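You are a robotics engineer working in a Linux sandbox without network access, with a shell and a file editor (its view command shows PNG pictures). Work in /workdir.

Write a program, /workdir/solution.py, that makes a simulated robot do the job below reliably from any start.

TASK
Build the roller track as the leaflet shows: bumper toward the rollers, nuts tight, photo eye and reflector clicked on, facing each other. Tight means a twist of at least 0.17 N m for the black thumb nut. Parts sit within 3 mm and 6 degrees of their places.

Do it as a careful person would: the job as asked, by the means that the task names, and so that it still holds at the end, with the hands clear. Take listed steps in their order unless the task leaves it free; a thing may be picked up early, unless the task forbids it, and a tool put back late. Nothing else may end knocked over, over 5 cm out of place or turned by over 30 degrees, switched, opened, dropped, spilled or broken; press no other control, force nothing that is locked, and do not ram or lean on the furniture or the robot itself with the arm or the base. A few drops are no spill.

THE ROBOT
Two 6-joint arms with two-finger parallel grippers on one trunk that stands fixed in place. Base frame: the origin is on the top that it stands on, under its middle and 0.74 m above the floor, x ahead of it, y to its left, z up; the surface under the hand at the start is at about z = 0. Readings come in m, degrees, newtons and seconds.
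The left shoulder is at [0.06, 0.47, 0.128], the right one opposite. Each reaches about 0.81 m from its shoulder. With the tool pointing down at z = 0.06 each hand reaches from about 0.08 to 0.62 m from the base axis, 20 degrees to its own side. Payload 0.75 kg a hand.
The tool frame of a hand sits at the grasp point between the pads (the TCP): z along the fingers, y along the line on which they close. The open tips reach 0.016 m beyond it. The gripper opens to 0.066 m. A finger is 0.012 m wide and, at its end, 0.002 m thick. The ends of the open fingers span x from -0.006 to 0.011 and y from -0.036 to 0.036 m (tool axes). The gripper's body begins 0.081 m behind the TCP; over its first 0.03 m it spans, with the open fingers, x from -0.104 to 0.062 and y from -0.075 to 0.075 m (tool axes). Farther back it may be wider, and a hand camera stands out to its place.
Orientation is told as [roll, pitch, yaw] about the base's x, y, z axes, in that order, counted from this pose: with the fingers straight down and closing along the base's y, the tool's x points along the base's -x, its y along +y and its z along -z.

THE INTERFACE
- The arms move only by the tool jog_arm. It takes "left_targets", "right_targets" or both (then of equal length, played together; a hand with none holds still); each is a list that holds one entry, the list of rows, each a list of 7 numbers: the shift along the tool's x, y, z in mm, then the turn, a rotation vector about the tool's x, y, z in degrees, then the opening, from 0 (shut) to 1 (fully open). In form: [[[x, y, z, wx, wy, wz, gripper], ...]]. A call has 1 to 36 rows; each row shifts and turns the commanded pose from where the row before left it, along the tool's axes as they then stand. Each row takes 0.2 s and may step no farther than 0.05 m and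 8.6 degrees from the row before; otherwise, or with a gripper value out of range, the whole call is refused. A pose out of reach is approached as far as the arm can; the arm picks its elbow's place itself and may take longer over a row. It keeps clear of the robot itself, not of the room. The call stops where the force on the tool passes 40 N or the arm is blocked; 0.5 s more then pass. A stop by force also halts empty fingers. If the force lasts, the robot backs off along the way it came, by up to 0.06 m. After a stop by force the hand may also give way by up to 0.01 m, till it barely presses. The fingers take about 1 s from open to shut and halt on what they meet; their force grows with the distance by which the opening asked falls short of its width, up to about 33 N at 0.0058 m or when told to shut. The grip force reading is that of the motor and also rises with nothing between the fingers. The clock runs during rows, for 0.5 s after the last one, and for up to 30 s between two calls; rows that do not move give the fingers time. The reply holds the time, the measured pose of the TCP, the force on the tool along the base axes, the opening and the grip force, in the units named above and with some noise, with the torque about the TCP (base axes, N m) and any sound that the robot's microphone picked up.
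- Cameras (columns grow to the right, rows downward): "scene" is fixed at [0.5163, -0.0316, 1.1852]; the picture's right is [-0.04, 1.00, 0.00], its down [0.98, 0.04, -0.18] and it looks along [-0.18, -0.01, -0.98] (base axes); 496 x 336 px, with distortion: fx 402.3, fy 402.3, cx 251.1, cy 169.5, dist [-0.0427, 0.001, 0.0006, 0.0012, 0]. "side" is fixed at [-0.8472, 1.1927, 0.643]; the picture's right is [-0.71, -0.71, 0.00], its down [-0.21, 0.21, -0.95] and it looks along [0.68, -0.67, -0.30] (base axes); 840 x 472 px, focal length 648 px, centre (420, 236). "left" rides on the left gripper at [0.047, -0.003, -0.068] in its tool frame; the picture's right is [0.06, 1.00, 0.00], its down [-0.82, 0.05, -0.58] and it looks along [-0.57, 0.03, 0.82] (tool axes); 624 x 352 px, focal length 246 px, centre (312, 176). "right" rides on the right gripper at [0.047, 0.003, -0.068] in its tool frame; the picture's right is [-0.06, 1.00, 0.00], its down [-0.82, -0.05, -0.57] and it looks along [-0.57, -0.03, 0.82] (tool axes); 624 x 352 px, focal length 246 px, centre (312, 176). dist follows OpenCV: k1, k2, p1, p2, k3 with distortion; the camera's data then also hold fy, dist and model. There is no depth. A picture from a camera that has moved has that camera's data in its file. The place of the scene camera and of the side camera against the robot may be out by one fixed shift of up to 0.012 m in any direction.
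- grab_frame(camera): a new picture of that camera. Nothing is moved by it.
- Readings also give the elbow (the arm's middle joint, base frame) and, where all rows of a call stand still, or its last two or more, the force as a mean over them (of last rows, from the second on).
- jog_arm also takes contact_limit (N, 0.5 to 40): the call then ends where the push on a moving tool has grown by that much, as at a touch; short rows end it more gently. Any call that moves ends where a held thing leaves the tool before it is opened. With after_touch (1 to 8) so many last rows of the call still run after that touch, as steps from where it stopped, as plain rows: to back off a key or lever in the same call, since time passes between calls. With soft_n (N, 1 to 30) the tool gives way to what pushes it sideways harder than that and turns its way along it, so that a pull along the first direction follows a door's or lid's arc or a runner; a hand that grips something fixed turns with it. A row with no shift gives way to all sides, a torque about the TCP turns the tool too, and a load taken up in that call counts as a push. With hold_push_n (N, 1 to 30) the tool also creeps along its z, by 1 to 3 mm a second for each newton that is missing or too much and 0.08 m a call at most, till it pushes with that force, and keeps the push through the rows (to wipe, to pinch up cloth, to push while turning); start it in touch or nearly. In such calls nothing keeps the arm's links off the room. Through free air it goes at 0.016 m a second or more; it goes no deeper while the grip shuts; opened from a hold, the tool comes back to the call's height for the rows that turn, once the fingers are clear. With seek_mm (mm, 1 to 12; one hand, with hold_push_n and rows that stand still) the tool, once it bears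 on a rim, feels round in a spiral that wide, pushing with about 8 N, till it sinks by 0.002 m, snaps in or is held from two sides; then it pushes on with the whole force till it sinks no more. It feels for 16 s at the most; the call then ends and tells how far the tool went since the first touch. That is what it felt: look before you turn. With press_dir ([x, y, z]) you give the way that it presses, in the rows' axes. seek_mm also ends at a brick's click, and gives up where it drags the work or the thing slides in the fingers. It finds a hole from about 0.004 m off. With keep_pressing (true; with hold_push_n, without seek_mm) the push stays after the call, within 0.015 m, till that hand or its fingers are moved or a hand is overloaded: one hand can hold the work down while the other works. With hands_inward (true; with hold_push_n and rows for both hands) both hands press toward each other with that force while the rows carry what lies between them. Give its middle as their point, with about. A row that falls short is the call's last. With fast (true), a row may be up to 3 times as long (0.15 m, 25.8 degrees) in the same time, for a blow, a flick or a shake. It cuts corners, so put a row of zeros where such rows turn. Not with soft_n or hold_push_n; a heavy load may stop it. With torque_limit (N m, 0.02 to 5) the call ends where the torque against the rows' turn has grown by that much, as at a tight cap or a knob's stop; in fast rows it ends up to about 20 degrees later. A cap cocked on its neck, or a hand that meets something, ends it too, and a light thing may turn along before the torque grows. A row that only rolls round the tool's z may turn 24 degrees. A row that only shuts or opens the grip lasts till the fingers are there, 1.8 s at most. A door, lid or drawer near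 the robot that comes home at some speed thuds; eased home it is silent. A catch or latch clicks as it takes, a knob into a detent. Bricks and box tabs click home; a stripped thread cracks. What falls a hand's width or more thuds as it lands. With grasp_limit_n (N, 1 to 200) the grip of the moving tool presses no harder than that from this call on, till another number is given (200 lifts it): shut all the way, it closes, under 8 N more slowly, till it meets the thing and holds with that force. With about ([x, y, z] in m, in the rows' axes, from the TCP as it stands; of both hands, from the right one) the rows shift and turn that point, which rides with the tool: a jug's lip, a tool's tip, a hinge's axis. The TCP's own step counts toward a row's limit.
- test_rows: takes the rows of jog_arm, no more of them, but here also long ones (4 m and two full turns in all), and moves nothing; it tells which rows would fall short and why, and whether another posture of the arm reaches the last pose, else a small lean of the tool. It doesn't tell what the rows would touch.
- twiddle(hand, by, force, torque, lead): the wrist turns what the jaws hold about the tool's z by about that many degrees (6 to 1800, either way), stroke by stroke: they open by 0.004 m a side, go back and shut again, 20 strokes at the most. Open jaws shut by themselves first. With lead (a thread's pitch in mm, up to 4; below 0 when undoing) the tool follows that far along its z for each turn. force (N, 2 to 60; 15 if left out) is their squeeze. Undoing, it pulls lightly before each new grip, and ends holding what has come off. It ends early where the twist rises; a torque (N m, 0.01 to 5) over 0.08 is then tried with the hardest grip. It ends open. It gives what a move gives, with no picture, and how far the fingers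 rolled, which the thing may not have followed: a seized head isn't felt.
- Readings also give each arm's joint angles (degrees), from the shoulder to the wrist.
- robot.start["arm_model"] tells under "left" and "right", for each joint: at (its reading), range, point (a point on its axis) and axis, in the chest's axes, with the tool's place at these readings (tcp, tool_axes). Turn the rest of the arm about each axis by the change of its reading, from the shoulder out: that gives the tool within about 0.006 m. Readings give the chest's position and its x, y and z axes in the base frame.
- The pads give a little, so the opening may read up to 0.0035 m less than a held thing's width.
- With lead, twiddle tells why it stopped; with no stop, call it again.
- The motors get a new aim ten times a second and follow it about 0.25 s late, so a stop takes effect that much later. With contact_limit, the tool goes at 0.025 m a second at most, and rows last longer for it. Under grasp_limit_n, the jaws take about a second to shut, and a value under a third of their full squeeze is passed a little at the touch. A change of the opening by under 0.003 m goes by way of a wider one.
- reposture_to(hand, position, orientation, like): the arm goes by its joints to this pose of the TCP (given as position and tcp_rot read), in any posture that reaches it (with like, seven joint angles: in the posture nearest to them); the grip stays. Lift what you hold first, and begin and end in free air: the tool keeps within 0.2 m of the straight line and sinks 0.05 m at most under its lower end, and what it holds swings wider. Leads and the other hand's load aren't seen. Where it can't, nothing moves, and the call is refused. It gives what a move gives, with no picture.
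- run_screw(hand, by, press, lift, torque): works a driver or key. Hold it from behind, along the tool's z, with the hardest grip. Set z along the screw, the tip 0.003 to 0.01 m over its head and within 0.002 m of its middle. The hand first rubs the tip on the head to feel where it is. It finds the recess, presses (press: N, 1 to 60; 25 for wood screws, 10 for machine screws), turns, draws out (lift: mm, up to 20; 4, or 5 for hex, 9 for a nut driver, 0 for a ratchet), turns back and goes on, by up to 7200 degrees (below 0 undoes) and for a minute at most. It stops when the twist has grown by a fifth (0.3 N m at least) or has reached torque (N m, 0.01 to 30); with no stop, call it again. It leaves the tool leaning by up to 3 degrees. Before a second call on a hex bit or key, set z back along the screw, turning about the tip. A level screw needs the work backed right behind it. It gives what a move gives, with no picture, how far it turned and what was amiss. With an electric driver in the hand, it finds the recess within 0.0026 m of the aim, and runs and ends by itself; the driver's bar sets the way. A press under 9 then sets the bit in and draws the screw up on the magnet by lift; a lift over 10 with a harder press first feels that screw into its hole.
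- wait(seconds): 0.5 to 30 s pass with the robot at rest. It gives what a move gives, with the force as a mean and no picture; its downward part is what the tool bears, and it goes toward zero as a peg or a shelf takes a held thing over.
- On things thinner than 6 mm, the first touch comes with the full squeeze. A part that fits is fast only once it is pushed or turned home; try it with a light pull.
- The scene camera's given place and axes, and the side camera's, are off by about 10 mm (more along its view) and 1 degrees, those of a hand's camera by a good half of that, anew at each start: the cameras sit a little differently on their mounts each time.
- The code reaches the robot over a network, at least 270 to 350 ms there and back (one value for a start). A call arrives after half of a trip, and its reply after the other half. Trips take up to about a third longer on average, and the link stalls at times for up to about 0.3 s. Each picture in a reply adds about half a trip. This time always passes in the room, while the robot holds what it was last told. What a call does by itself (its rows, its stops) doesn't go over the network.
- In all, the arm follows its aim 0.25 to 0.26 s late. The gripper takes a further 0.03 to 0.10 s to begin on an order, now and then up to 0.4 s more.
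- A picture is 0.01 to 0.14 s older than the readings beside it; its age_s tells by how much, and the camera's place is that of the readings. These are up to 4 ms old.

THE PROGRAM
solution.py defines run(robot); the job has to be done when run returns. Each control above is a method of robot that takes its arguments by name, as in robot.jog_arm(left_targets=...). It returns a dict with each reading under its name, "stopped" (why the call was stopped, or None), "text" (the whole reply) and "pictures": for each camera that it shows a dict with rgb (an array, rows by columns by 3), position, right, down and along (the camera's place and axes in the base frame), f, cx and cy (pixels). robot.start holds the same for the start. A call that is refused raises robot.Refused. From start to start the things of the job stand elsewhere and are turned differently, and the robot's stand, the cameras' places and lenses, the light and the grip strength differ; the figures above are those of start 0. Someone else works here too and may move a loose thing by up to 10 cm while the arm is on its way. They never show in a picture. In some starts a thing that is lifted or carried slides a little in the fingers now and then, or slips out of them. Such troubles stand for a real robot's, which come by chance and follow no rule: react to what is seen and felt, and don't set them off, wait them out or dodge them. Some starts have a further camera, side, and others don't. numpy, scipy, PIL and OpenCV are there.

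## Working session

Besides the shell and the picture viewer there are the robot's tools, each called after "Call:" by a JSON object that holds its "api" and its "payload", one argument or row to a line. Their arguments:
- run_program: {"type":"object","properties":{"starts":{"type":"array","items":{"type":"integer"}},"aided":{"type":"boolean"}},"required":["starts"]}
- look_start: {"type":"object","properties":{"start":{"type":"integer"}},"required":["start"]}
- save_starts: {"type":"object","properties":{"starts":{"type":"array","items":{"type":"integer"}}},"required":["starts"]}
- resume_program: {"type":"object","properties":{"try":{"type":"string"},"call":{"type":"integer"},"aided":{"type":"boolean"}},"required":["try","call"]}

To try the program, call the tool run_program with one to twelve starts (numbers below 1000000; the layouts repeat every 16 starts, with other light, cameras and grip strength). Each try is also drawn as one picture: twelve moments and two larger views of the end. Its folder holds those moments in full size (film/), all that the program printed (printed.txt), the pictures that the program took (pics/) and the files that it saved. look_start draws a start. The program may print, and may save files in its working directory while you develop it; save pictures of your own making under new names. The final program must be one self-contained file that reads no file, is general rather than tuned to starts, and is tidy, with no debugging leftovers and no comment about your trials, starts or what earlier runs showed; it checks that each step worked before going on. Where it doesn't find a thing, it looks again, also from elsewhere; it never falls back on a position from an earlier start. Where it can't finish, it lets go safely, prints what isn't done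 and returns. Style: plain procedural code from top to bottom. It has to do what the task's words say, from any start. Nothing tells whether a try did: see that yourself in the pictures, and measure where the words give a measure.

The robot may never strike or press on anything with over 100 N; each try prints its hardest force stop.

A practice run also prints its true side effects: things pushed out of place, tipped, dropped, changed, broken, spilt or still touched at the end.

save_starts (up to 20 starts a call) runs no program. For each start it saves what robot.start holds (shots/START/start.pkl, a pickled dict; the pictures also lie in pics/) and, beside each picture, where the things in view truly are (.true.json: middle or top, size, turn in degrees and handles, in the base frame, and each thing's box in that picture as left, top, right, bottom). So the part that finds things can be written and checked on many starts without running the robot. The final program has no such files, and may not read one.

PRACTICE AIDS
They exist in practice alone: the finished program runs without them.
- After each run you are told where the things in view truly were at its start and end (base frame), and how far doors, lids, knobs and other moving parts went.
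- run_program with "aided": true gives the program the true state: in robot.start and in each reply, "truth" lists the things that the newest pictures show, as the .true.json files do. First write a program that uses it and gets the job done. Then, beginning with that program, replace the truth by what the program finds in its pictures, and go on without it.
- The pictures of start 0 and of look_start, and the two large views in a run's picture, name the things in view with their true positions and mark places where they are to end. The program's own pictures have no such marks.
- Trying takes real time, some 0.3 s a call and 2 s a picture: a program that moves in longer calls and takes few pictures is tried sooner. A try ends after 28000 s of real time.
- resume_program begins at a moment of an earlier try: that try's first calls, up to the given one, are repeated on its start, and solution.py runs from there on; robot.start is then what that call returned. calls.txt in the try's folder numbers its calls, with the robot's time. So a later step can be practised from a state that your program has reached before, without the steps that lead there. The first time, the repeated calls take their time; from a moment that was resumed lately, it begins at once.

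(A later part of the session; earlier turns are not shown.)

Call:
{"api": "run_program", "payload": {
  "starts": [119,121,122,123,124,125,128,130,133,136],
  "aided": false
}}

```text
start 119: the program ran to its end; ended at 1929 s after 980 calls; force stops 0; side effects: none; picture: runs/026_start119/film.png
truly, at the start (base frame, m): roller track bed middle [0.256, 0.045, 0.033], turned -87.0 degrees; white bearing strip middle [0.306, 0.387, 0.018], turned 4.0 degrees; teal guide rail middle [0.347, 0.545, 0.011], turned -159.0 degrees; white bearing strip middle [0.308, 0.35, 0.018], turned 1.0 degrees; teal guide rail middle [0.305, 0.44, 0.014], turned 1.0 degrees; steel roller middle [0.135, -0.318, 0.016], turned 101.0 degrees; steel roller middle [0.249, -0.451, 0.01], turned 178.0 degrees; steel roller middle [0.21, -0.212, 0.019], turned -169.0 degrees; steel roller middle [0.321, -0.244, 0.018], turned 0.0 degrees; steel roller middle [0.414, -0.455, 0.01], turned -90.0 degrees; steel roller middle [0.435, -0.244, 0.018], turned 0.0 degrees; orange brake roller middle [-0.01, -0.19, 0.01], turned 39.0 degrees; orange brake roller middle [0.397, -0.244, 0.018], turned 0.0 degrees; yellow end stop middle [0.375, 0.302, 0.034], turned -89.0 degrees; black thumb nut middle [0.092, -0.102, 0.007], turned 40.0 degrees; black thumb nut middle [0.267, -0.32, 0.015], turned -34.0 degrees
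truly, at the end (base frame, m): roller track bed middle [0.255, 0.045, 0.033], turned -88.0 degrees; white bearing strip middle [0.32, 0.062, 0.028], turned -88.0 degrees; teal guide rail middle [0.32, 0.061, 0.044], turned 92.0 degrees; white bearing strip middle [0.189, 0.057, 0.028], turned -88.0 degrees; teal guide rail middle [0.19, 0.056, 0.044], turned -88.0 degrees; steel roller middle [0.253, 0.112, 0.03], turned -88.0 degrees; steel roller middle [0.254, 0.077, 0.03], turned -88.0 degrees; steel roller middle [0.256, 0.007, 0.03], turned 92.0 degrees; steel roller middle [0.249, 0.181, 0.03], turned 92.0 degrees; steel roller middle [0.257, 0.042, 0.03], turned -88.0 degrees; steel roller middle [0.252, 0.147, 0.03], turned 92.0 degrees; orange brake roller middle [0.261, -0.063, 0.03], turned -88.0 degrees; orange brake roller middle [0.259, -0.028, 0.03], turned -88.0 degrees; yellow end stop middle [0.262, -0.101, 0.036], turned -88.0 degrees; black thumb nut middle [0.324, -0.044, 0.056], turned 99.0 degrees; black thumb nut middle [0.185, 0.161, 0.056], turned 106.0 degrees

start 121: the program ran to its end; ended at 1941 s after 922 calls; force stops 0; side effects: none; picture: runs/026_start121/film.png
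truly, at the start (base frame, m): roller track bed middle [0.303, -0.006, 0.033], turned -91.0 degrees; white bearing strip middle [0.352, 0.313, 0.018], turned 0.0 degrees; teal guide rail middle [0.352, 0.403, 0.014], turned 0.0 degrees; white bearing strip middle [0.412, 0.498, 0.01], turned 6.0 degrees; teal guide rail middle [0.352, 0.358, 0.014], turned 0.0 degrees; steel roller middle [0.096, -0.187, 0.01], turned 40.0 degrees; steel roller middle [0.25, -0.462, 0.015], turned -166.0 degrees; steel roller middle [0.386, -0.479, 0.01], turned -78.0 degrees; steel roller middle [0.371, -0.294, 0.018], turned 0.0 degrees; steel roller middle [0.409, -0.294, 0.018], turned 0.0 degrees; steel roller middle [0.485, -0.294, 0.018], turned 0.0 degrees; orange brake roller middle [0.295, -0.294, 0.018], turned 0.0 degrees; orange brake roller middle [0.438, -0.41, 0.018], turned 87.0 degrees; yellow end stop middle [0.418, 0.218, 0.034], turned -90.0 degrees; black thumb nut middle [0.245, -0.323, 0.015], turned -102.0 degrees; black thumb nut middle [0.622, -0.332, 0.007], turned -167.0 degrees
truly, at the end (base frame, m): roller track bed middle [0.303, -0.006, 0.033], turned -92.0 degrees; white bearing strip middle [0.369, 0.006, 0.028], turned 88.0 degrees; teal guide rail middle [0.238, 0.009, 0.044], turned -92.0 degrees; white bearing strip middle [0.238, 0.01, 0.028], turned -92.0 degrees; teal guide rail middle [0.369, 0.005, 0.044], turned 88.0 degrees; steel roller middle [0.307, 0.13, 0.03], turned 88.0 degrees; steel roller middle [0.305, 0.095, 0.03], turned 88.0 degrees; steel roller middle [0.302, -0.045, 0.03], turned -92.0 degrees; steel roller middle [0.304, 0.025, 0.03], turned -91.0 degrees; steel roller middle [0.302, -0.01, 0.03], turned -92.0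 degrees; steel roller middle [0.305, 0.061, 0.03], turned 88.0 degrees; orange brake roller middle [0.301, -0.08, 0.03], turned -92.0 degrees; orange brake roller middle [0.3, -0.114, 0.03], turned -92.0 degrees; yellow end stop middle [0.299, -0.151, 0.036], turned -92.0 degrees; black thumb nut middle [0.236, -0.096, 0.056], turned -79.0 degrees; black thumb nut middle [0.371, 0.111, 0.056], turned -92.0 degrees

start 122: the program ran to its end; ended at 1872 s after 909 calls; force stops 0; side effects: none; picture: runs/026_start122/film.png
truly, at the start (base frame, m): roller track bed middle [0.312, -0.061, 0.033], turned -92.0 degrees; white bearing strip middle [0.432, 0.275, 0.018], turned 171.0 degrees; teal guide rail middle [0.358, 0.445, 0.006], turned -25.0 degrees; white bearing strip middle [0.352, 0.218, 0.018], turned 0.0 degrees; teal guide rail middle [0.17, 0.087, 0.006], turned 90.0 degrees; steel roller middle [0.219, -0.344, 0.018], turned 0.0 degrees; steel roller middle [0.616, -0.493, 0.01], turned -95.0 degrees; steel roller middle [0.101, -0.3, 0.01], turned 175.0 degrees; steel roller middle [0.371, -0.344, 0.018], turned 0.0 degrees; steel roller middle [0.409, -0.344, 0.018], turned 0.0 degrees; steel roller middle [0.485, -0.344, 0.018], turned 0.0 degrees; orange brake roller middle [0.295, -0.344, 0.018], turned 0.0 degrees; orange brake roller middle [0.447, -0.344, 0.018], turned 0.0 degrees; yellow end stop middle [0.418, 0.168, 0.034], turned -90.0 degrees; black thumb nut middle [0.616, -0.298, 0.007], turned -20.0 degrees; black thumb nut middle [0.294, -0.513, 0.007], turned -101.0 degrees
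truly, at the end (base frame, m): roller track bed middle [0.311, -0.062, 0.033], turned -92.0 degrees; white bearing strip middle [0.377, -0.051, 0.028], turned -92.0 degrees; teal guide rail middle [0.247, -0.046, 0.044], turned -92.0 degrees; white bearing strip middle [0.246, -0.046, 0.028], turned -92.0 degrees; teal guide rail middle [0.377, -0.05, 0.044], turned 88.0 degrees; steel roller middle [0.315, 0.039, 0.03], turned -92.0 degrees; steel roller middle [0.311, -0.1, 0.03], turned -92.0 degrees; steel roller middle [0.311, -0.066, 0.03], turned -92.0 degrees; steel roller middle [0.314, 0.004, 0.03], turned 88.0 degrees; steel roller middle [0.313, -0.031, 0.03], turned -92.0 degrees; steel roller middle [0.316, 0.074, 0.03], turned 88.0 degrees; orange brake roller middle [0.306, -0.17, 0.03], turned 88.0 degrees; orange brake roller middle [0.307, -0.136, 0.03], turned 88.0 degrees; yellow end stop middle [0.306, -0.206, 0.036], turned -92.0 degrees; black thumb nut middle [0.381, 0.054, 0.056], turned -32.0 degrees; black thumb nut middle [0.372, -0.156, 0.056], turned -80.0 degrees

start 123: the program ran to its end; ended at 2143 s after 957 calls; force stops 0; side effects: none; picture: runs/026_start123/film.png
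truly, at the start (base frame, m): roller track bed middle [0.317, -0.03, 0.033], turned -90.0 degrees; white bearing strip middle [0.352, 0.313, 0.018], turned 0.0 degrees; teal guide rail middle [0.352, 0.403, 0.014], turned 0.0 degrees; white bearing strip middle [0.352, 0.268, 0.018], turned 0.0 degrees; teal guide rail middle [0.3, 0.504, 0.006], turned 158.0 degrees; steel roller middle [0.218, -0.392, 0.018], turned -1.0 degrees; steel roller middle [0.133, -0.164, 0.01], turned -168.0 degrees; steel roller middle [0.333, -0.294, 0.018], turned 0.0 degrees; steel roller middle [0.371, -0.294, 0.018], turned 0.0 degrees; steel roller middle [0.536, -0.205, 0.01], turned -173.0 degrees; steel roller middle [0.491, -0.463, 0.015], turned 172.0 degrees; orange brake roller middle [0.295, -0.294, 0.018], turned 0.0 degrees; orange brake roller middle [0.447, -0.294, 0.018], turned 0.0 degrees; yellow end stop middle [0.418, 0.218, 0.034], turned -90.0 degrees; black thumb nut middle [0.334, -0.46, 0.007], turned 145.0 degrees; black thumb nut middle [0.563, -0.277, 0.007], turned -126.0 degrees
truly, at the end (base frame, m): roller track bed middle [0.316, -0.03, 0.033], turned -90.0 degrees; white bearing strip middle [0.382, -0.015, 0.028], turned 91.0 degrees; teal guide rail middle [0.382, -0.017, 0.044], turned 90.0 degrees; white bearing strip middle [0.252, -0.016, 0.028], turned -90.0 degrees; teal guide rail middle [0.252, -0.017, 0.044], turned 90.0 degrees; steel roller middle [0.317, 0.002, 0.03], turned -90.0 degrees; steel roller middle [0.318, -0.033, 0.03], turned 90.0 degrees; steel roller middle [0.317, 0.072, 0.03], turned -90.0 degrees; steel roller middle [0.317, 0.037, 0.03], turned 90.0 degrees; steel roller middle [0.318, -0.068, 0.03], turned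 90.0 degrees; steel roller middle [0.317, 0.107, 0.03], turned -90.0 degrees; orange brake roller middle [0.319, -0.138, 0.03], turned -90.0 degrees; orange brake roller middle [0.319, -0.103, 0.03], turned -90.0 degrees; yellow end stop middle [0.318, -0.175, 0.036], turned -90.0 degrees; black thumb nut middle [0.382, -0.121, 0.056], turned 49.0 degrees; black thumb nut middle [0.381, 0.089, 0.056], turned -92.0 degrees

start 124: the program ran to its end; ended at 2271 s after 1140 calls; force stops 0; side effects: none; picture: runs/026_start124/film.png
truly, at the start (base frame, m): roller track bed middle [0.23, -0.063, 0.033], turned 4.0 degrees; white bearing strip middle [0.304, 0.314, 0.018], turned 5.0 degrees; teal guide rail middle [0.297, 0.403, 0.014], turned 5.0 degrees; white bearing strip middle [0.308, 0.269, 0.018], turned 5.0 degrees; teal guide rail middle [0.301, 0.359, 0.014], turned 5.0 degrees; steel roller middle [0.175, -0.3, 0.015], turned 129.0 degrees; steel roller middle [0.103, -0.232, 0.01], turned 98.0 degrees; steel roller middle [0.333, -0.294, 0.018], turned 0.0 degrees; steel roller middle [0.371, -0.294, 0.018], turned 0.0 degrees; steel roller middle [0.281, -0.518, 0.01], turned 63.0 degrees; steel roller middle [0.643, -0.363, 0.01], turned 144.0 degrees; orange brake roller middle [0.295, -0.294, 0.018], turned 0.0 degrees; orange brake roller middle [0.447, -0.294, 0.018], turned 0.0 degrees; yellow end stop middle [0.378, 0.224, 0.034], turned -85.0 degrees; black thumb nut middle [0.234, -0.398, 0.015], turned -142.0 degrees; black thumb nut middle [0.39, -0.541, 0.007], turned -127.0 degrees
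truly, at the end (base frame, m): roller track bed middle [0.23, -0.064, 0.033], turned 4.0 degrees; white bearing strip middle [0.221, -0.13, 0.028], turned 4.0 degrees; teal guide rail middle [0.221, -0.129, 0.044], turned 4.0 degrees; white bearing strip middle [0.212, 0.0, 0.028], turned 4.0 degrees; teal guide rail middle [0.212, 0.0, 0.044], turned -176.0 degrees; steel roller middle [0.234, -0.062, 0.03], turned -176.0 degrees; steel roller middle [0.269, -0.061, 0.03], turned 4.0 degrees; steel roller middle [0.129, -0.071, 0.03], turned -176.0 degrees; steel roller middle [0.199, -0.065, 0.03], turned -176.0 degrees; steel roller middle [0.164, -0.067, 0.03], turned -176.0 degrees; steel roller middle [0.095, -0.072, 0.03], turned -176.0 degrees; orange brake roller middle [0.303, -0.06, 0.03], turned -176.0 degrees; orange brake roller middle [0.339, -0.055, 0.03], turned -176.0 degrees; yellow end stop middle [0.374, -0.055, 0.036], turned 4.0 degrees; black thumb nut middle [0.107, -0.008, 0.056], turned -164.0 degrees; black thumb nut middle [0.325, -0.123, 0.056], turned -91.0 degrees

start 125: the program ran to its end; ended at 1972 s after 930 calls; force stops 0; side effects: none; picture: runs/026_start125/film.png
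truly, at the start (base frame, m): roller track bed middle [0.314, -0.009, 0.033], turned -90.0 degrees; white bearing strip middle [0.352, 0.313, 0.018], turned 0.0 degrees; teal guide rail middle [0.381, 0.497, 0.006], turned -13.0 degrees; white bearing strip middle [0.352, 0.268, 0.018], turned 0.0 degrees; teal guide rail middle [0.352, 0.358, 0.014], turned 0.0 degrees; steel roller middle [0.116, -0.314, 0.01], turned -149.0 degrees; steel roller middle [0.082, -0.187, 0.01], turned 106.0 degrees; steel roller middle [0.333, -0.294, 0.018], turned 0.0 degrees; steel roller middle [0.371, -0.294, 0.018], turned 0.0 degrees; steel roller middle [0.409, -0.294, 0.018], turned 0.0 degrees; steel roller middle [0.408, -0.517, 0.01], turned 122.0 degrees; orange brake roller middle [0.472, -0.058, 0.01], turned 172.0 degrees; orange brake roller middle [0.447, -0.294, 0.018], turned 0.0 degrees; yellow end stop middle [0.418, 0.218, 0.034], turned -90.0 degrees; black thumb nut middle [0.239, -0.416, 0.015], turned 25.0 degrees; black thumb nut middle [0.258, -0.304, 0.015], turned -70.0 degrees
truly, at the end (base frame, m): roller track bed middle [0.314, -0.009, 0.033], turned -90.0 degrees; white bearing strip middle [0.378, 0.005, 0.028], turned 90.0 degrees; teal guide rail middle [0.248, 0.004, 0.044], turned -90.0 degrees; white bearing strip middle [0.248, 0.005, 0.028], turned -90.0 degrees; teal guide rail middle [0.378, 0.005, 0.044], turned 90.0 degrees; steel roller middle [0.313, -0.047, 0.03], turned -90.0 degrees; steel roller middle [0.312, 0.092, 0.03], turned 90.0 degrees; steel roller middle [0.312, -0.012, 0.03], turned -90.0 degrees; steel roller middle [0.313, 0.023, 0.03], turned 90.0 degrees; steel roller middle [0.313, 0.058, 0.03], turned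 90.0 degrees; steel roller middle [0.313, 0.128, 0.03], turned -90.0 degrees; orange brake roller middle [0.314, -0.117, 0.03], turned 90.0 degrees; orange brake roller middle [0.313, -0.082, 0.03], turned -90.0 degrees; yellow end stop middle [0.314, -0.154, 0.036], turned -90.0 degrees; black thumb nut middle [0.249, 0.11, 0.056], turned -134.0 degrees; black thumb nut middle [0.249, -0.1, 0.056], turned -164.0 degrees

start 128: the program ran to its end; ended at 1989 s after 940 calls; force stops 0; side effects: none; picture: runs/026_start128/film.png
truly, at the start (base frame, m): roller track bed middle [0.335, -0.007, 0.033], turned 9.0 degrees; white bearing strip middle [0.426, 0.314, 0.018], turned 178.0 degrees; teal guide rail middle [0.36, 0.393, 0.014], turned 0.0 degrees; white bearing strip middle [0.458, 0.251, 0.018], turned 0.0 degrees; teal guide rail middle [0.36, 0.348, 0.014], turned 0.0 degrees; steel roller middle [0.275, -0.299, 0.018], turned -110.0 degrees; steel roller middle [0.201, -0.189, 0.01], turned 85.0 degrees; steel roller middle [0.573, -0.467, 0.01], turned 151.0 degrees; steel roller middle [0.371, -0.294, 0.018], turned 0.0 degrees; steel roller middle [0.56, -0.332, 0.01], turned -57.0 degrees; steel roller middle [0.446, -0.519, 0.01], turned -173.0 degrees; orange brake roller middle [0.074, -0.285, 0.01], turned 172.0 degrees; orange brake roller middle [0.411, -0.171, 0.014], turned 178.0 degrees; yellow end stop middle [0.426, 0.208, 0.034], turned -90.0 degrees; black thumb nut middle [0.207, -0.469, 0.007], turned 162.0 degrees; black thumb nut middle [0.321, -0.222, 0.015], turned -150.0 degrees
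truly, at the end (base frame, m): roller track bed middle [0.335, -0.007, 0.033], turned 10.0 degrees; white bearing strip middle [0.333, -0.073, 0.028], turned -170.0 degrees; teal guide rail middle [0.311, 0.055, 0.044], turned 10.0 degrees; white bearing strip middle [0.311, 0.055, 0.028], turned -171.0 degrees; teal guide rail middle [0.333, -0.073, 0.044], turned 9.0 degrees; steel roller middle [0.339, -0.005, 0.03], turned 10.0 degrees; steel roller middle [0.236, -0.024, 0.03], turned -170.0 degrees; steel roller middle [0.374, 0.001, 0.03], turned 10.0 degrees; steel roller middle [0.305, -0.012, 0.03], turned -170.0 degrees; steel roller middle [0.202, -0.03, 0.03], turned -170.0 degrees; steel roller middle [0.271, -0.019, 0.03], turned 10.0 degrees; orange brake roller middle [0.409, 0.006, 0.03], turned 10.0 degrees; orange brake roller middle [0.444, 0.011, 0.03], turned 10.0 degrees; yellow end stop middle [0.479, 0.016, 0.036], turned 10.0 degrees; black thumb nut middle [0.415, 0.072, 0.056], turned -42.0 degrees; black thumb nut middle [0.229, -0.091, 0.056], turned 152.0 degrees

start 130: the program ran to its end; ended at 2145 s after 961 calls; force stops 0; side effects: none; picture: runs/026_start130/film.png
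truly, at the start (base frame, m): roller track bed middle [0.28, 0.054, 0.033], turned 180.0 degrees; white bearing strip middle [0.302, 0.363, 0.018], turned 0.0 degrees; teal guide rail middle [0.309, 0.551, 0.006], turned -16.0 degrees; white bearing strip middle [0.302, 0.318, 0.018], turned 0.0 degrees; teal guide rail middle [0.342, 0.416, 0.014], turned 4.0 degrees; steel roller middle [0.025, -0.129, 0.01], turned -91.0 degrees; steel roller middle [0.354, -0.108, 0.01], turned 109.0 degrees; steel roller middle [0.283, -0.244, 0.018], turned 0.0 degrees; steel roller middle [0.462, -0.424, 0.01], turned -89.0 degrees; steel roller middle [0.359, -0.244, 0.018], turned 0.0 degrees; steel roller middle [0.435, -0.244, 0.018], turned 0.0 degrees; orange brake roller middle [0.557, -0.323, 0.01], turned 30.0 degrees; orange brake roller middle [0.397, -0.244, 0.018], turned 0.0 degrees; yellow end stop middle [0.368, 0.268, 0.034], turned -90.0 degrees; black thumb nut middle [0.271, -0.459, 0.007], turned 92.0 degrees; black thumb nut middle [0.186, -0.38, 0.015], turned -16.0 degrees
truly, at the end (base frame, m): roller track bed middle [0.279, 0.056, 0.033], turned 180.0 degrees; white bearing strip middle [0.293, -0.009, 0.028], turned 180.0 degrees; teal guide rail middle [0.293, 0.122, 0.044], turned 0.0 degrees; white bearing strip middle [0.294, 0.122, 0.028], turned 180.0 degrees; teal guide rail middle [0.293, -0.009, 0.044], turned 180.0 degrees; steel roller middle [0.345, 0.057, 0.03], turned 180.0 degrees; steel roller middle [0.276, 0.058, 0.03], turned 0.0 degrees; steel roller middle [0.381, 0.057, 0.03], turned 180.0 degrees; steel roller middle [0.24, 0.057, 0.03], turned 180.0 degrees; steel roller middle [0.416, 0.056, 0.03], turned 180.0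 degrees; steel roller middle [0.312, 0.058, 0.03], turned 180.0 degrees; orange brake roller middle [0.171, 0.058, 0.03], turned 180.0 degrees; orange brake roller middle [0.206, 0.058, 0.03], turned 180.0 degrees; yellow end stop middle [0.134, 0.057, 0.036], turned 180.0 degrees; black thumb nut middle [0.397, -0.01, 0.056], turned -146.0 degrees; black thumb nut middle [0.398, 0.12, 0.056], turned 85.0 degrees

start 133: the program ran to its end; ended at 2048 s after 925 calls; force stops 0; side effects: none; picture: runs/026_start133/film.png
truly, at the start (base frame, m): roller track bed middle [0.312, -0.023, 0.033], turned -88.0 degrees; white bearing strip middle [0.351, 0.325, 0.018], turned -3.0 degrees; teal guide rail middle [0.357, 0.483, 0.011], turned 147.0 degrees; white bearing strip middle [0.349, 0.28, 0.018], turned -3.0 degrees; teal guide rail middle [0.104, 0.238, 0.006], turned -96.0 degrees; steel roller middle [0.15, 0.007, 0.01], turned 1.0 degrees; steel roller middle [0.257, -0.294, 0.018], turned 0.0 degrees; steel roller middle [0.382, -0.497, 0.01], turned -64.0 degrees; steel roller middle [0.114, -0.32, 0.01], turned -137.0 degrees; steel roller middle [0.409, -0.294, 0.018], turned 0.0 degrees; steel roller middle [0.487, 0.065, 0.01], turned -169.0 degrees; orange brake roller middle [0.65, -0.432, 0.01], turned -13.0 degrees; orange brake roller middle [0.447, -0.294, 0.018], turned 0.0 degrees; yellow end stop middle [0.411, 0.226, 0.034], turned -93.0 degrees; black thumb nut middle [0.311, -0.227, 0.015], turned -53.0 degrees; black thumb nut middle [0.22, -0.443, 0.011], turned -8.0 degrees
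truly, at the end (base frame, m): roller track bed middle [0.311, -0.024, 0.033], turned -89.0 degrees; white bearing strip middle [0.376, -0.008, 0.028], turned -89.0 degrees; teal guide rail middle [0.375, -0.008, 0.044], turned 91.0 degrees; white bearing strip middle [0.245, -0.011, 0.028], turned -89.0 degrees; teal guide rail middle [0.245, -0.011, 0.044], turned -89.0 degrees; steel roller middle [0.306, 0.112, 0.03], turned -89.0 degrees; steel roller middle [0.307, 0.078, 0.03], turned -89.0 degrees; steel roller middle [0.308, 0.007, 0.03], turned -89.0 degrees; steel roller middle [0.311, -0.027, 0.03], turned -89.0 degrees; steel roller middle [0.309, 0.043, 0.03], turned 91.0 degrees; steel roller middle [0.313, -0.063, 0.03], turned -89.0 degrees; orange brake roller middle [0.313, -0.133, 0.03], turned 91.0 degrees; orange brake roller middle [0.313, -0.097, 0.03], turned 91.0 degrees; yellow end stop middle [0.314, -0.169, 0.036], turned -89.0 degrees; black thumb nut middle [0.379, -0.113, 0.056], turned -70.0 degrees; black thumb nut middle [0.243, 0.093, 0.056], turned 18.0 degrees

start 136: the program ran to its end; ended at 2050 s after 949 calls; force stops 0; side effects: none; picture: runs/026_start136/film.png
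truly, at the start (base frame, m): roller track bed middle [0.297, -0.017, 0.033], turned -88.0 degrees; white bearing strip middle [0.349, 0.307, 0.018], turned 1.0 degrees; teal guide rail middle [0.314, 0.478, 0.006], turned -168.0 degrees; white bearing strip middle [0.35, 0.262, 0.018], turned 1.0 degrees; teal guide rail middle [0.302, 0.371, 0.014], turned -8.0 degrees; steel roller middle [0.296, -0.511, 0.01], turned -5.0 degrees; steel roller middle [0.064, -0.26, 0.01], turned 152.0 degrees; steel roller middle [0.333, -0.294, 0.018], turned 0.0 degrees; steel roller middle [0.371, -0.294, 0.018], turned 0.0 degrees; steel roller middle [0.406, -0.522, 0.01], turned 113.0 degrees; steel roller middle [0.639, -0.39, 0.01], turned -87.0 degrees; orange brake roller middle [0.138, -0.215, 0.01], turned -180.0 degrees; orange brake roller middle [0.447, -0.294, 0.018], turned 0.0 degrees; yellow end stop middle [0.417, 0.214, 0.034], turned -89.0 degrees; black thumb nut middle [0.256, -0.349, 0.015], turned -53.0 degrees; black thumb nut middle [0.481, -0.132, 0.007], turned -21.0 degrees
truly, at the end (base frame, m): roller track bed middle [0.297, -0.017, 0.033], turned -88.0 degrees; white bearing strip middle [0.361, -0.001, 0.028], turned -88.0 degrees; teal guide rail middle [0.231, -0.005, 0.044], turned 92.0 degrees; white bearing strip middle [0.231, -0.005, 0.028], turned -88.0 degrees; teal guide rail middle [0.362, -0.002, 0.044], turned -88.0 degrees; steel roller middle [0.293, 0.085, 0.03], turned 92.0 degrees; steel roller middle [0.297, -0.02, 0.03], turned 92.0 degrees; steel roller middle [0.293, 0.12, 0.03], turned 92.0 degrees; steel roller middle [0.295, 0.05, 0.03], turned -88.0 degrees; steel roller middle [0.296, 0.015, 0.03], turned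 92.0 degrees; steel roller middle [0.299, -0.055, 0.03], turned -88.0 degrees; orange brake roller middle [0.3, -0.125, 0.03], turned 92.0 degrees; orange brake roller middle [0.299, -0.09, 0.03], turned -88.0 degrees; yellow end stop middle [0.3, -0.162, 0.036], turned -88.0 degrees; black thumb nut middle [0.228, 0.1, 0.056], turned 13.0 degrees; black thumb nut middle [0.364, -0.106, 0.056], turned -118.0 degrees
```

```bash
cd /workdir; ls runs | grep 026; for d in runs/026_start*; do echo "== $d"; cat $d/printed.txt | tail -5; grep -h "PRINT\|FAILED\|CRASH\|STRAY" $d/log.txt | head -20; done
```

```text
026_start119
026_start121
026_start122
026_start123
026_start124
026_start125
026_start128
026_start130
026_start133
026_start136
== runs/026_start119
[145 323s] PRINT fit the steel roller: the fingers missed the steel roller
[382 776s] PRINT fit the end stop: the end stop does not go in
[980 1929s] PRINT The roller track is built.
== runs/026_start121
[922 1941s] PRINT The roller track is built.
== runs/026_start122
[131 311s] PRINT fit the steel roller: the steel roller slipped out of the fingers
[343 739s] PRINT fit the end stop: the end stop slipped out of the fingers
[909 1872s] PRINT The roller track is built.
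== runs/026_start123
[291 678s] PRINT fit the orange roller: the orange roller slipped out of the fingers
[957 2143s] PRINT The roller track is built.
== runs/026_start124
[262 594s] PRINT fit the steel roller: the steel roller slipped out of the fingers
[401 863s] PRINT fit the end stop: the end stop does not go in
[569 1260s] PRINT fit the nut: the right hand does not come to its place
[897 1860s] PRINT fit the nut: the nut does not sit in its place
[1140 2271s] PRINT The roller track is built.
== runs/026_start125
[930 1972s] PRINT The roller track is built.
== runs/026_start128
[940 1989s] PRINT The roller track is built.
== runs/026_start130
[124 318s] PRINT fit the steel roller: the steel roller slipped out of the fingers
[381 871s] PRINT fit the rail: the rail slipped out of the fingers
[771 1720s] PRINT fit the nut: the fingers missed the nut
[961 2145s] PRINT The roller track is built.
== runs/026_start133
[925 2048s] PRINT The roller track is built.
== runs/026_start136
[949 2050s] PRINT The roller track is built.
```

```bash
cd /workdir; ls runs/026_start119 | head -30; ls runs/026_start119/pics | tail -5; cat runs/026_start119/printed.txt; echo; grep -n "HARD" runs/026_start119/log.txt | head -20; grep -n -i "snap\|click" runs/026_start119/log.txt | head
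```

```text
calls.txt
ck_01.pkl
ck_02.pkl
ck_03.pkl
ck_04.pkl
ck_05.pkl
ck_06.pkl
ck_07.pkl
ck_08.pkl
ck_09.pkl
ck_10.pkl
ck_11.pkl
ck_12.pkl
ck_13.pkl
ck_14.pkl
ck_15.pkl
ck_16.pkl
ck_17.pkl
ck_18.pkl
ck_19.pkl
ck_20.pkl
ck_21.pkl
film
film.png
log.txt
moves.txt
p002.pkl
p003.pkl
p004.pkl
p005.pkl
992_left.png
994_left.json
994_left.png
998_left.json
998_left.png

654:[590 1207s] HARD 0.0 [0.   0.01 0.07 0.02 0.   0.06 0.13 0.17 0.33] 21.4 [5.7 8.4 6.7] [0.46 1.01 2.05] 
659:[596 1215s] HARD 0.01 [0.   0.39] 21.4 [10.4 14.7 -3.9] [ 0.37 -0.89 -1.18] 
731:[690 1397s] HARD 0.09 [ 0.   -0.02 -0.03 -0.03  0.   -0.03  0.07  0.21  0.25  0.36] 21.4 [3.2 4.4 8.3] [0.77 1.09 1.61] 
736:[702 1412s] HARD 0.04 [ 0.    0.13 -0.04  0.39] 21.1 [ -3.3 -10.5  -0.5] [ 0.47 -0.22 -0.63] 
808:[793 1576s] HARD 0.0 [ 0.   -0.02  0.12  0.09  0.01  0.02  0.12  0.16  0.08  0.26  0.47] 21.4 [-3.8  0.4  1.8] [ 0.89 -2.31  0.82] 
813:[801 1586s] HARD 0.0 [0.   0.36] 21.4 [ 1.4 -3.1  4. ] [-1.08 -0.01  0.78] 
885:[902 1766s] HARD 0.03 [ 0.    0.06  0.05  0.07 -0.02 -0.01  0.1  -0.09 -0.01  0.11] 22.1 [  3.1 -11.3   0.7] [-0.11 -1.72 -0.26] 
890:[908 1774s] HARD 0.08 [0.   0.45] 21.6 [-3.6  7.5  0.2] [-0.1   0.8   0.51] 
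895:[915 1782s] HARD 0.02 [0.   0.   0.46] 21.4 [ 0.7 -1.   0.7] [-0.43  0.32 -0.1 ] 
929:[948 1858s]   > jog_arm {} F [-4.6, 7.2, 9.1] M [-0.06, -0.26, -0.01] open 0.0288 32.8 heard: snap
960:[976 1921s]   > jog_arm {} F [1.0, -5.6, 10.6] M [0.42, 0.39, 0.1] open 0.0247 32.9 heard: snap
```

```bash
cd /workdir; cat tools/show.py; ls tools dev; wc -l src/*.py
```

```text
# show.py rundir scale cols nos... -> v/a.png  (red: fit, green: prior with -p; -n no overlay)
exec(open('/workdir/tools/dv.py').read())
A=[a for a in sys.argv[1:] if not a.startswith('-')]; d=glob.glob('/workdir/runs/'+A[0]+'*')[0]; s=float(A[1]); c=int(A[2]); ims=[]
for no in A[3:]:
    no,*crop=no.split(':')
    r=pickle.load(open(f'{d}/p{int(no):03d}.pkl','rb')); p=prepare(r['raw']); p['pose']=np.eye(4)
    if 'mount' in r: p['fingers']=moved(fingers(r['opening']),inv(r['mount']))['solids']
    it=[(globals()[f['name']],f['view'],(255,0,0) if f['match']>.36 else (255,0,255)) for f in r['fits']]
    if '-p' in sys.argv: it=[(globals()[f['name']],f['prior'],(0,255,0)) for f in r['fits']]+it
    if '-n' in sys.argv: it=[]
    z=float(crop[2]) if crop else s; im=draw(p,it,z)
    if crop:
        w,h=int(624*s),int(352*s); u=int(np.clip(float(crop[0])*z-w/2,0,im.shape[1]-w)); v=int(np.clip(float(crop[1])*z-h/2,0,im.shape[0]-h)); im=im[v:v+h,u:u+w].copy()
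    ims.append(label(im,f"{no} c{r['call']} "+' '.join(f"{f['name'][:3]}{f['match']:.2f}" for f in r['fits'][:6])))
sheet('/workdir/v/a.png',ims,c)
dev:
alias.py
bed.pkl
bed.py
close.py
crop.py
det.py
e1.py
e10.py
e11.py
e12.py
e13.py
e14.py
e2.py
e3.py
e4.py
e5.py
e6.py
e7.py
e8.py
e9.py
fing.py
fric.py
fric2.py
full.py
full0.py
go.py
hook.py
inhand.py
insp.py
kin.pkl
kin.py
kin2.py
kin3.py
leaf.py
leaf2.py
mock.py
mos.py
nutcases.py
nutfit.py
parts.py
peg.py
picks022.pkl
plan1.py
plan2.py
pv.py
rol.py
rolfit.py
rolvar.py
small.py
start.py
stopfit.py
stray.py
strays.pkl
stress.py
sv.py
tmp.py
tru.py
x0.py

tools:
calls.py
dv.py
grid.py
mk.py
plot.py
sheet.py
show.py
smoke.py
sub.py
tr.py
up.py
   172 src/a_geo.py
    59 src/b_shapes.py
   233 src/c_see.py
   264 src/d_arm.py
   277 src/e_plan.py
   132 src/f_move.py
   586 src/g_find.py
   485 src/h_work.py
  2208 total
```

```bash
cd /workdir; for d in runs/026_start*; do echo "== $d"; grep "HARD" $d/log.txt | sed -E 's/^\[([0-9]+) ([0-9]+)s\] HARD ([-0-9.]+) \[([^]]*)\].*/\1 \4/' | awk '{printf "%s:%s  ", $1, $NF} END {print ""}'; grep -i "heard" $d/log.txt | sed -E 's/^\[([0-9]+) ([0-9]+)s\].*heard: /\1 /' | tr '\n' ';'; echo; done
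```

```text
== runs/026_start119
590:0.33  596:0.39  690:0.36  702:0.39  793:0.47  801:0.36  902:0.11  908:0.45  915:0.46  
948 snap;976 snap;
== runs/026_start121
532:0.05  542:0.35  554:0.4  635:-0.05  650:0.01  662:0.36  669:0.41  759:0.3  766:0.39  850:0.17  857:0.34  866:0.34  
893 snap;918 snap;
== runs/026_start122
548:0.34  557:0.35  649:0.32  655:0.53  745:0.32  755:0.39  839:0.3  848:0.33  
875 snap;905 snap;
== runs/026_start123
548:0.29  554:0.38  637:0.28  651:0.43  659:0.47  755:0.48  762:0.48  850:0.1  858:0.35  871:0.47  
906 snap;951 snap;
== runs/026_start124
619:-0.02  634:0.31  643:0.46  736:0.53  742:0.34  832:0.05  846:0.02  857:0.35  866:0.33  1062:0.03  1071:0.36  1077:0.34  
1105 snap;1136 snap;
== runs/026_start125
513:0.3  525:0.43  531:0.48  617:0.08  630:0.  643:0.31  649:0.3  735:0.14  741:0.33  749:0.45  844:0.32  855:0.39  
897 snap;926 snap;
== runs/026_start128
532:0.1  538:0.31  547:0.4  643:0.4  649:0.28  749:0.37  758:0.45  851:0.36  858:0.29  
907 snap;936 snap;
== runs/026_start130
527:0.29  536:0.38  636:0.06  644:0.4  650:0.57  744:0.29  755:0.3  860:-0.05  876:-0.03  888:0.34  894:0.42  
925 snap;956 snap;
== runs/026_start133
514:0.29  520:0.29  605:0.2  613:0.31  620:0.36  712:0.07  726:0.02  738:0.37  747:0.5  853:0.29  861:0.43  
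894 snap;920 snap;
== runs/026_start136
540:0.01  555:-0.07  570:0.4  577:0.37  672:0.42  684:0.41  775:0.34  784:0.39  875:0.29  884:0.32  
915 snap;944 snap;
```

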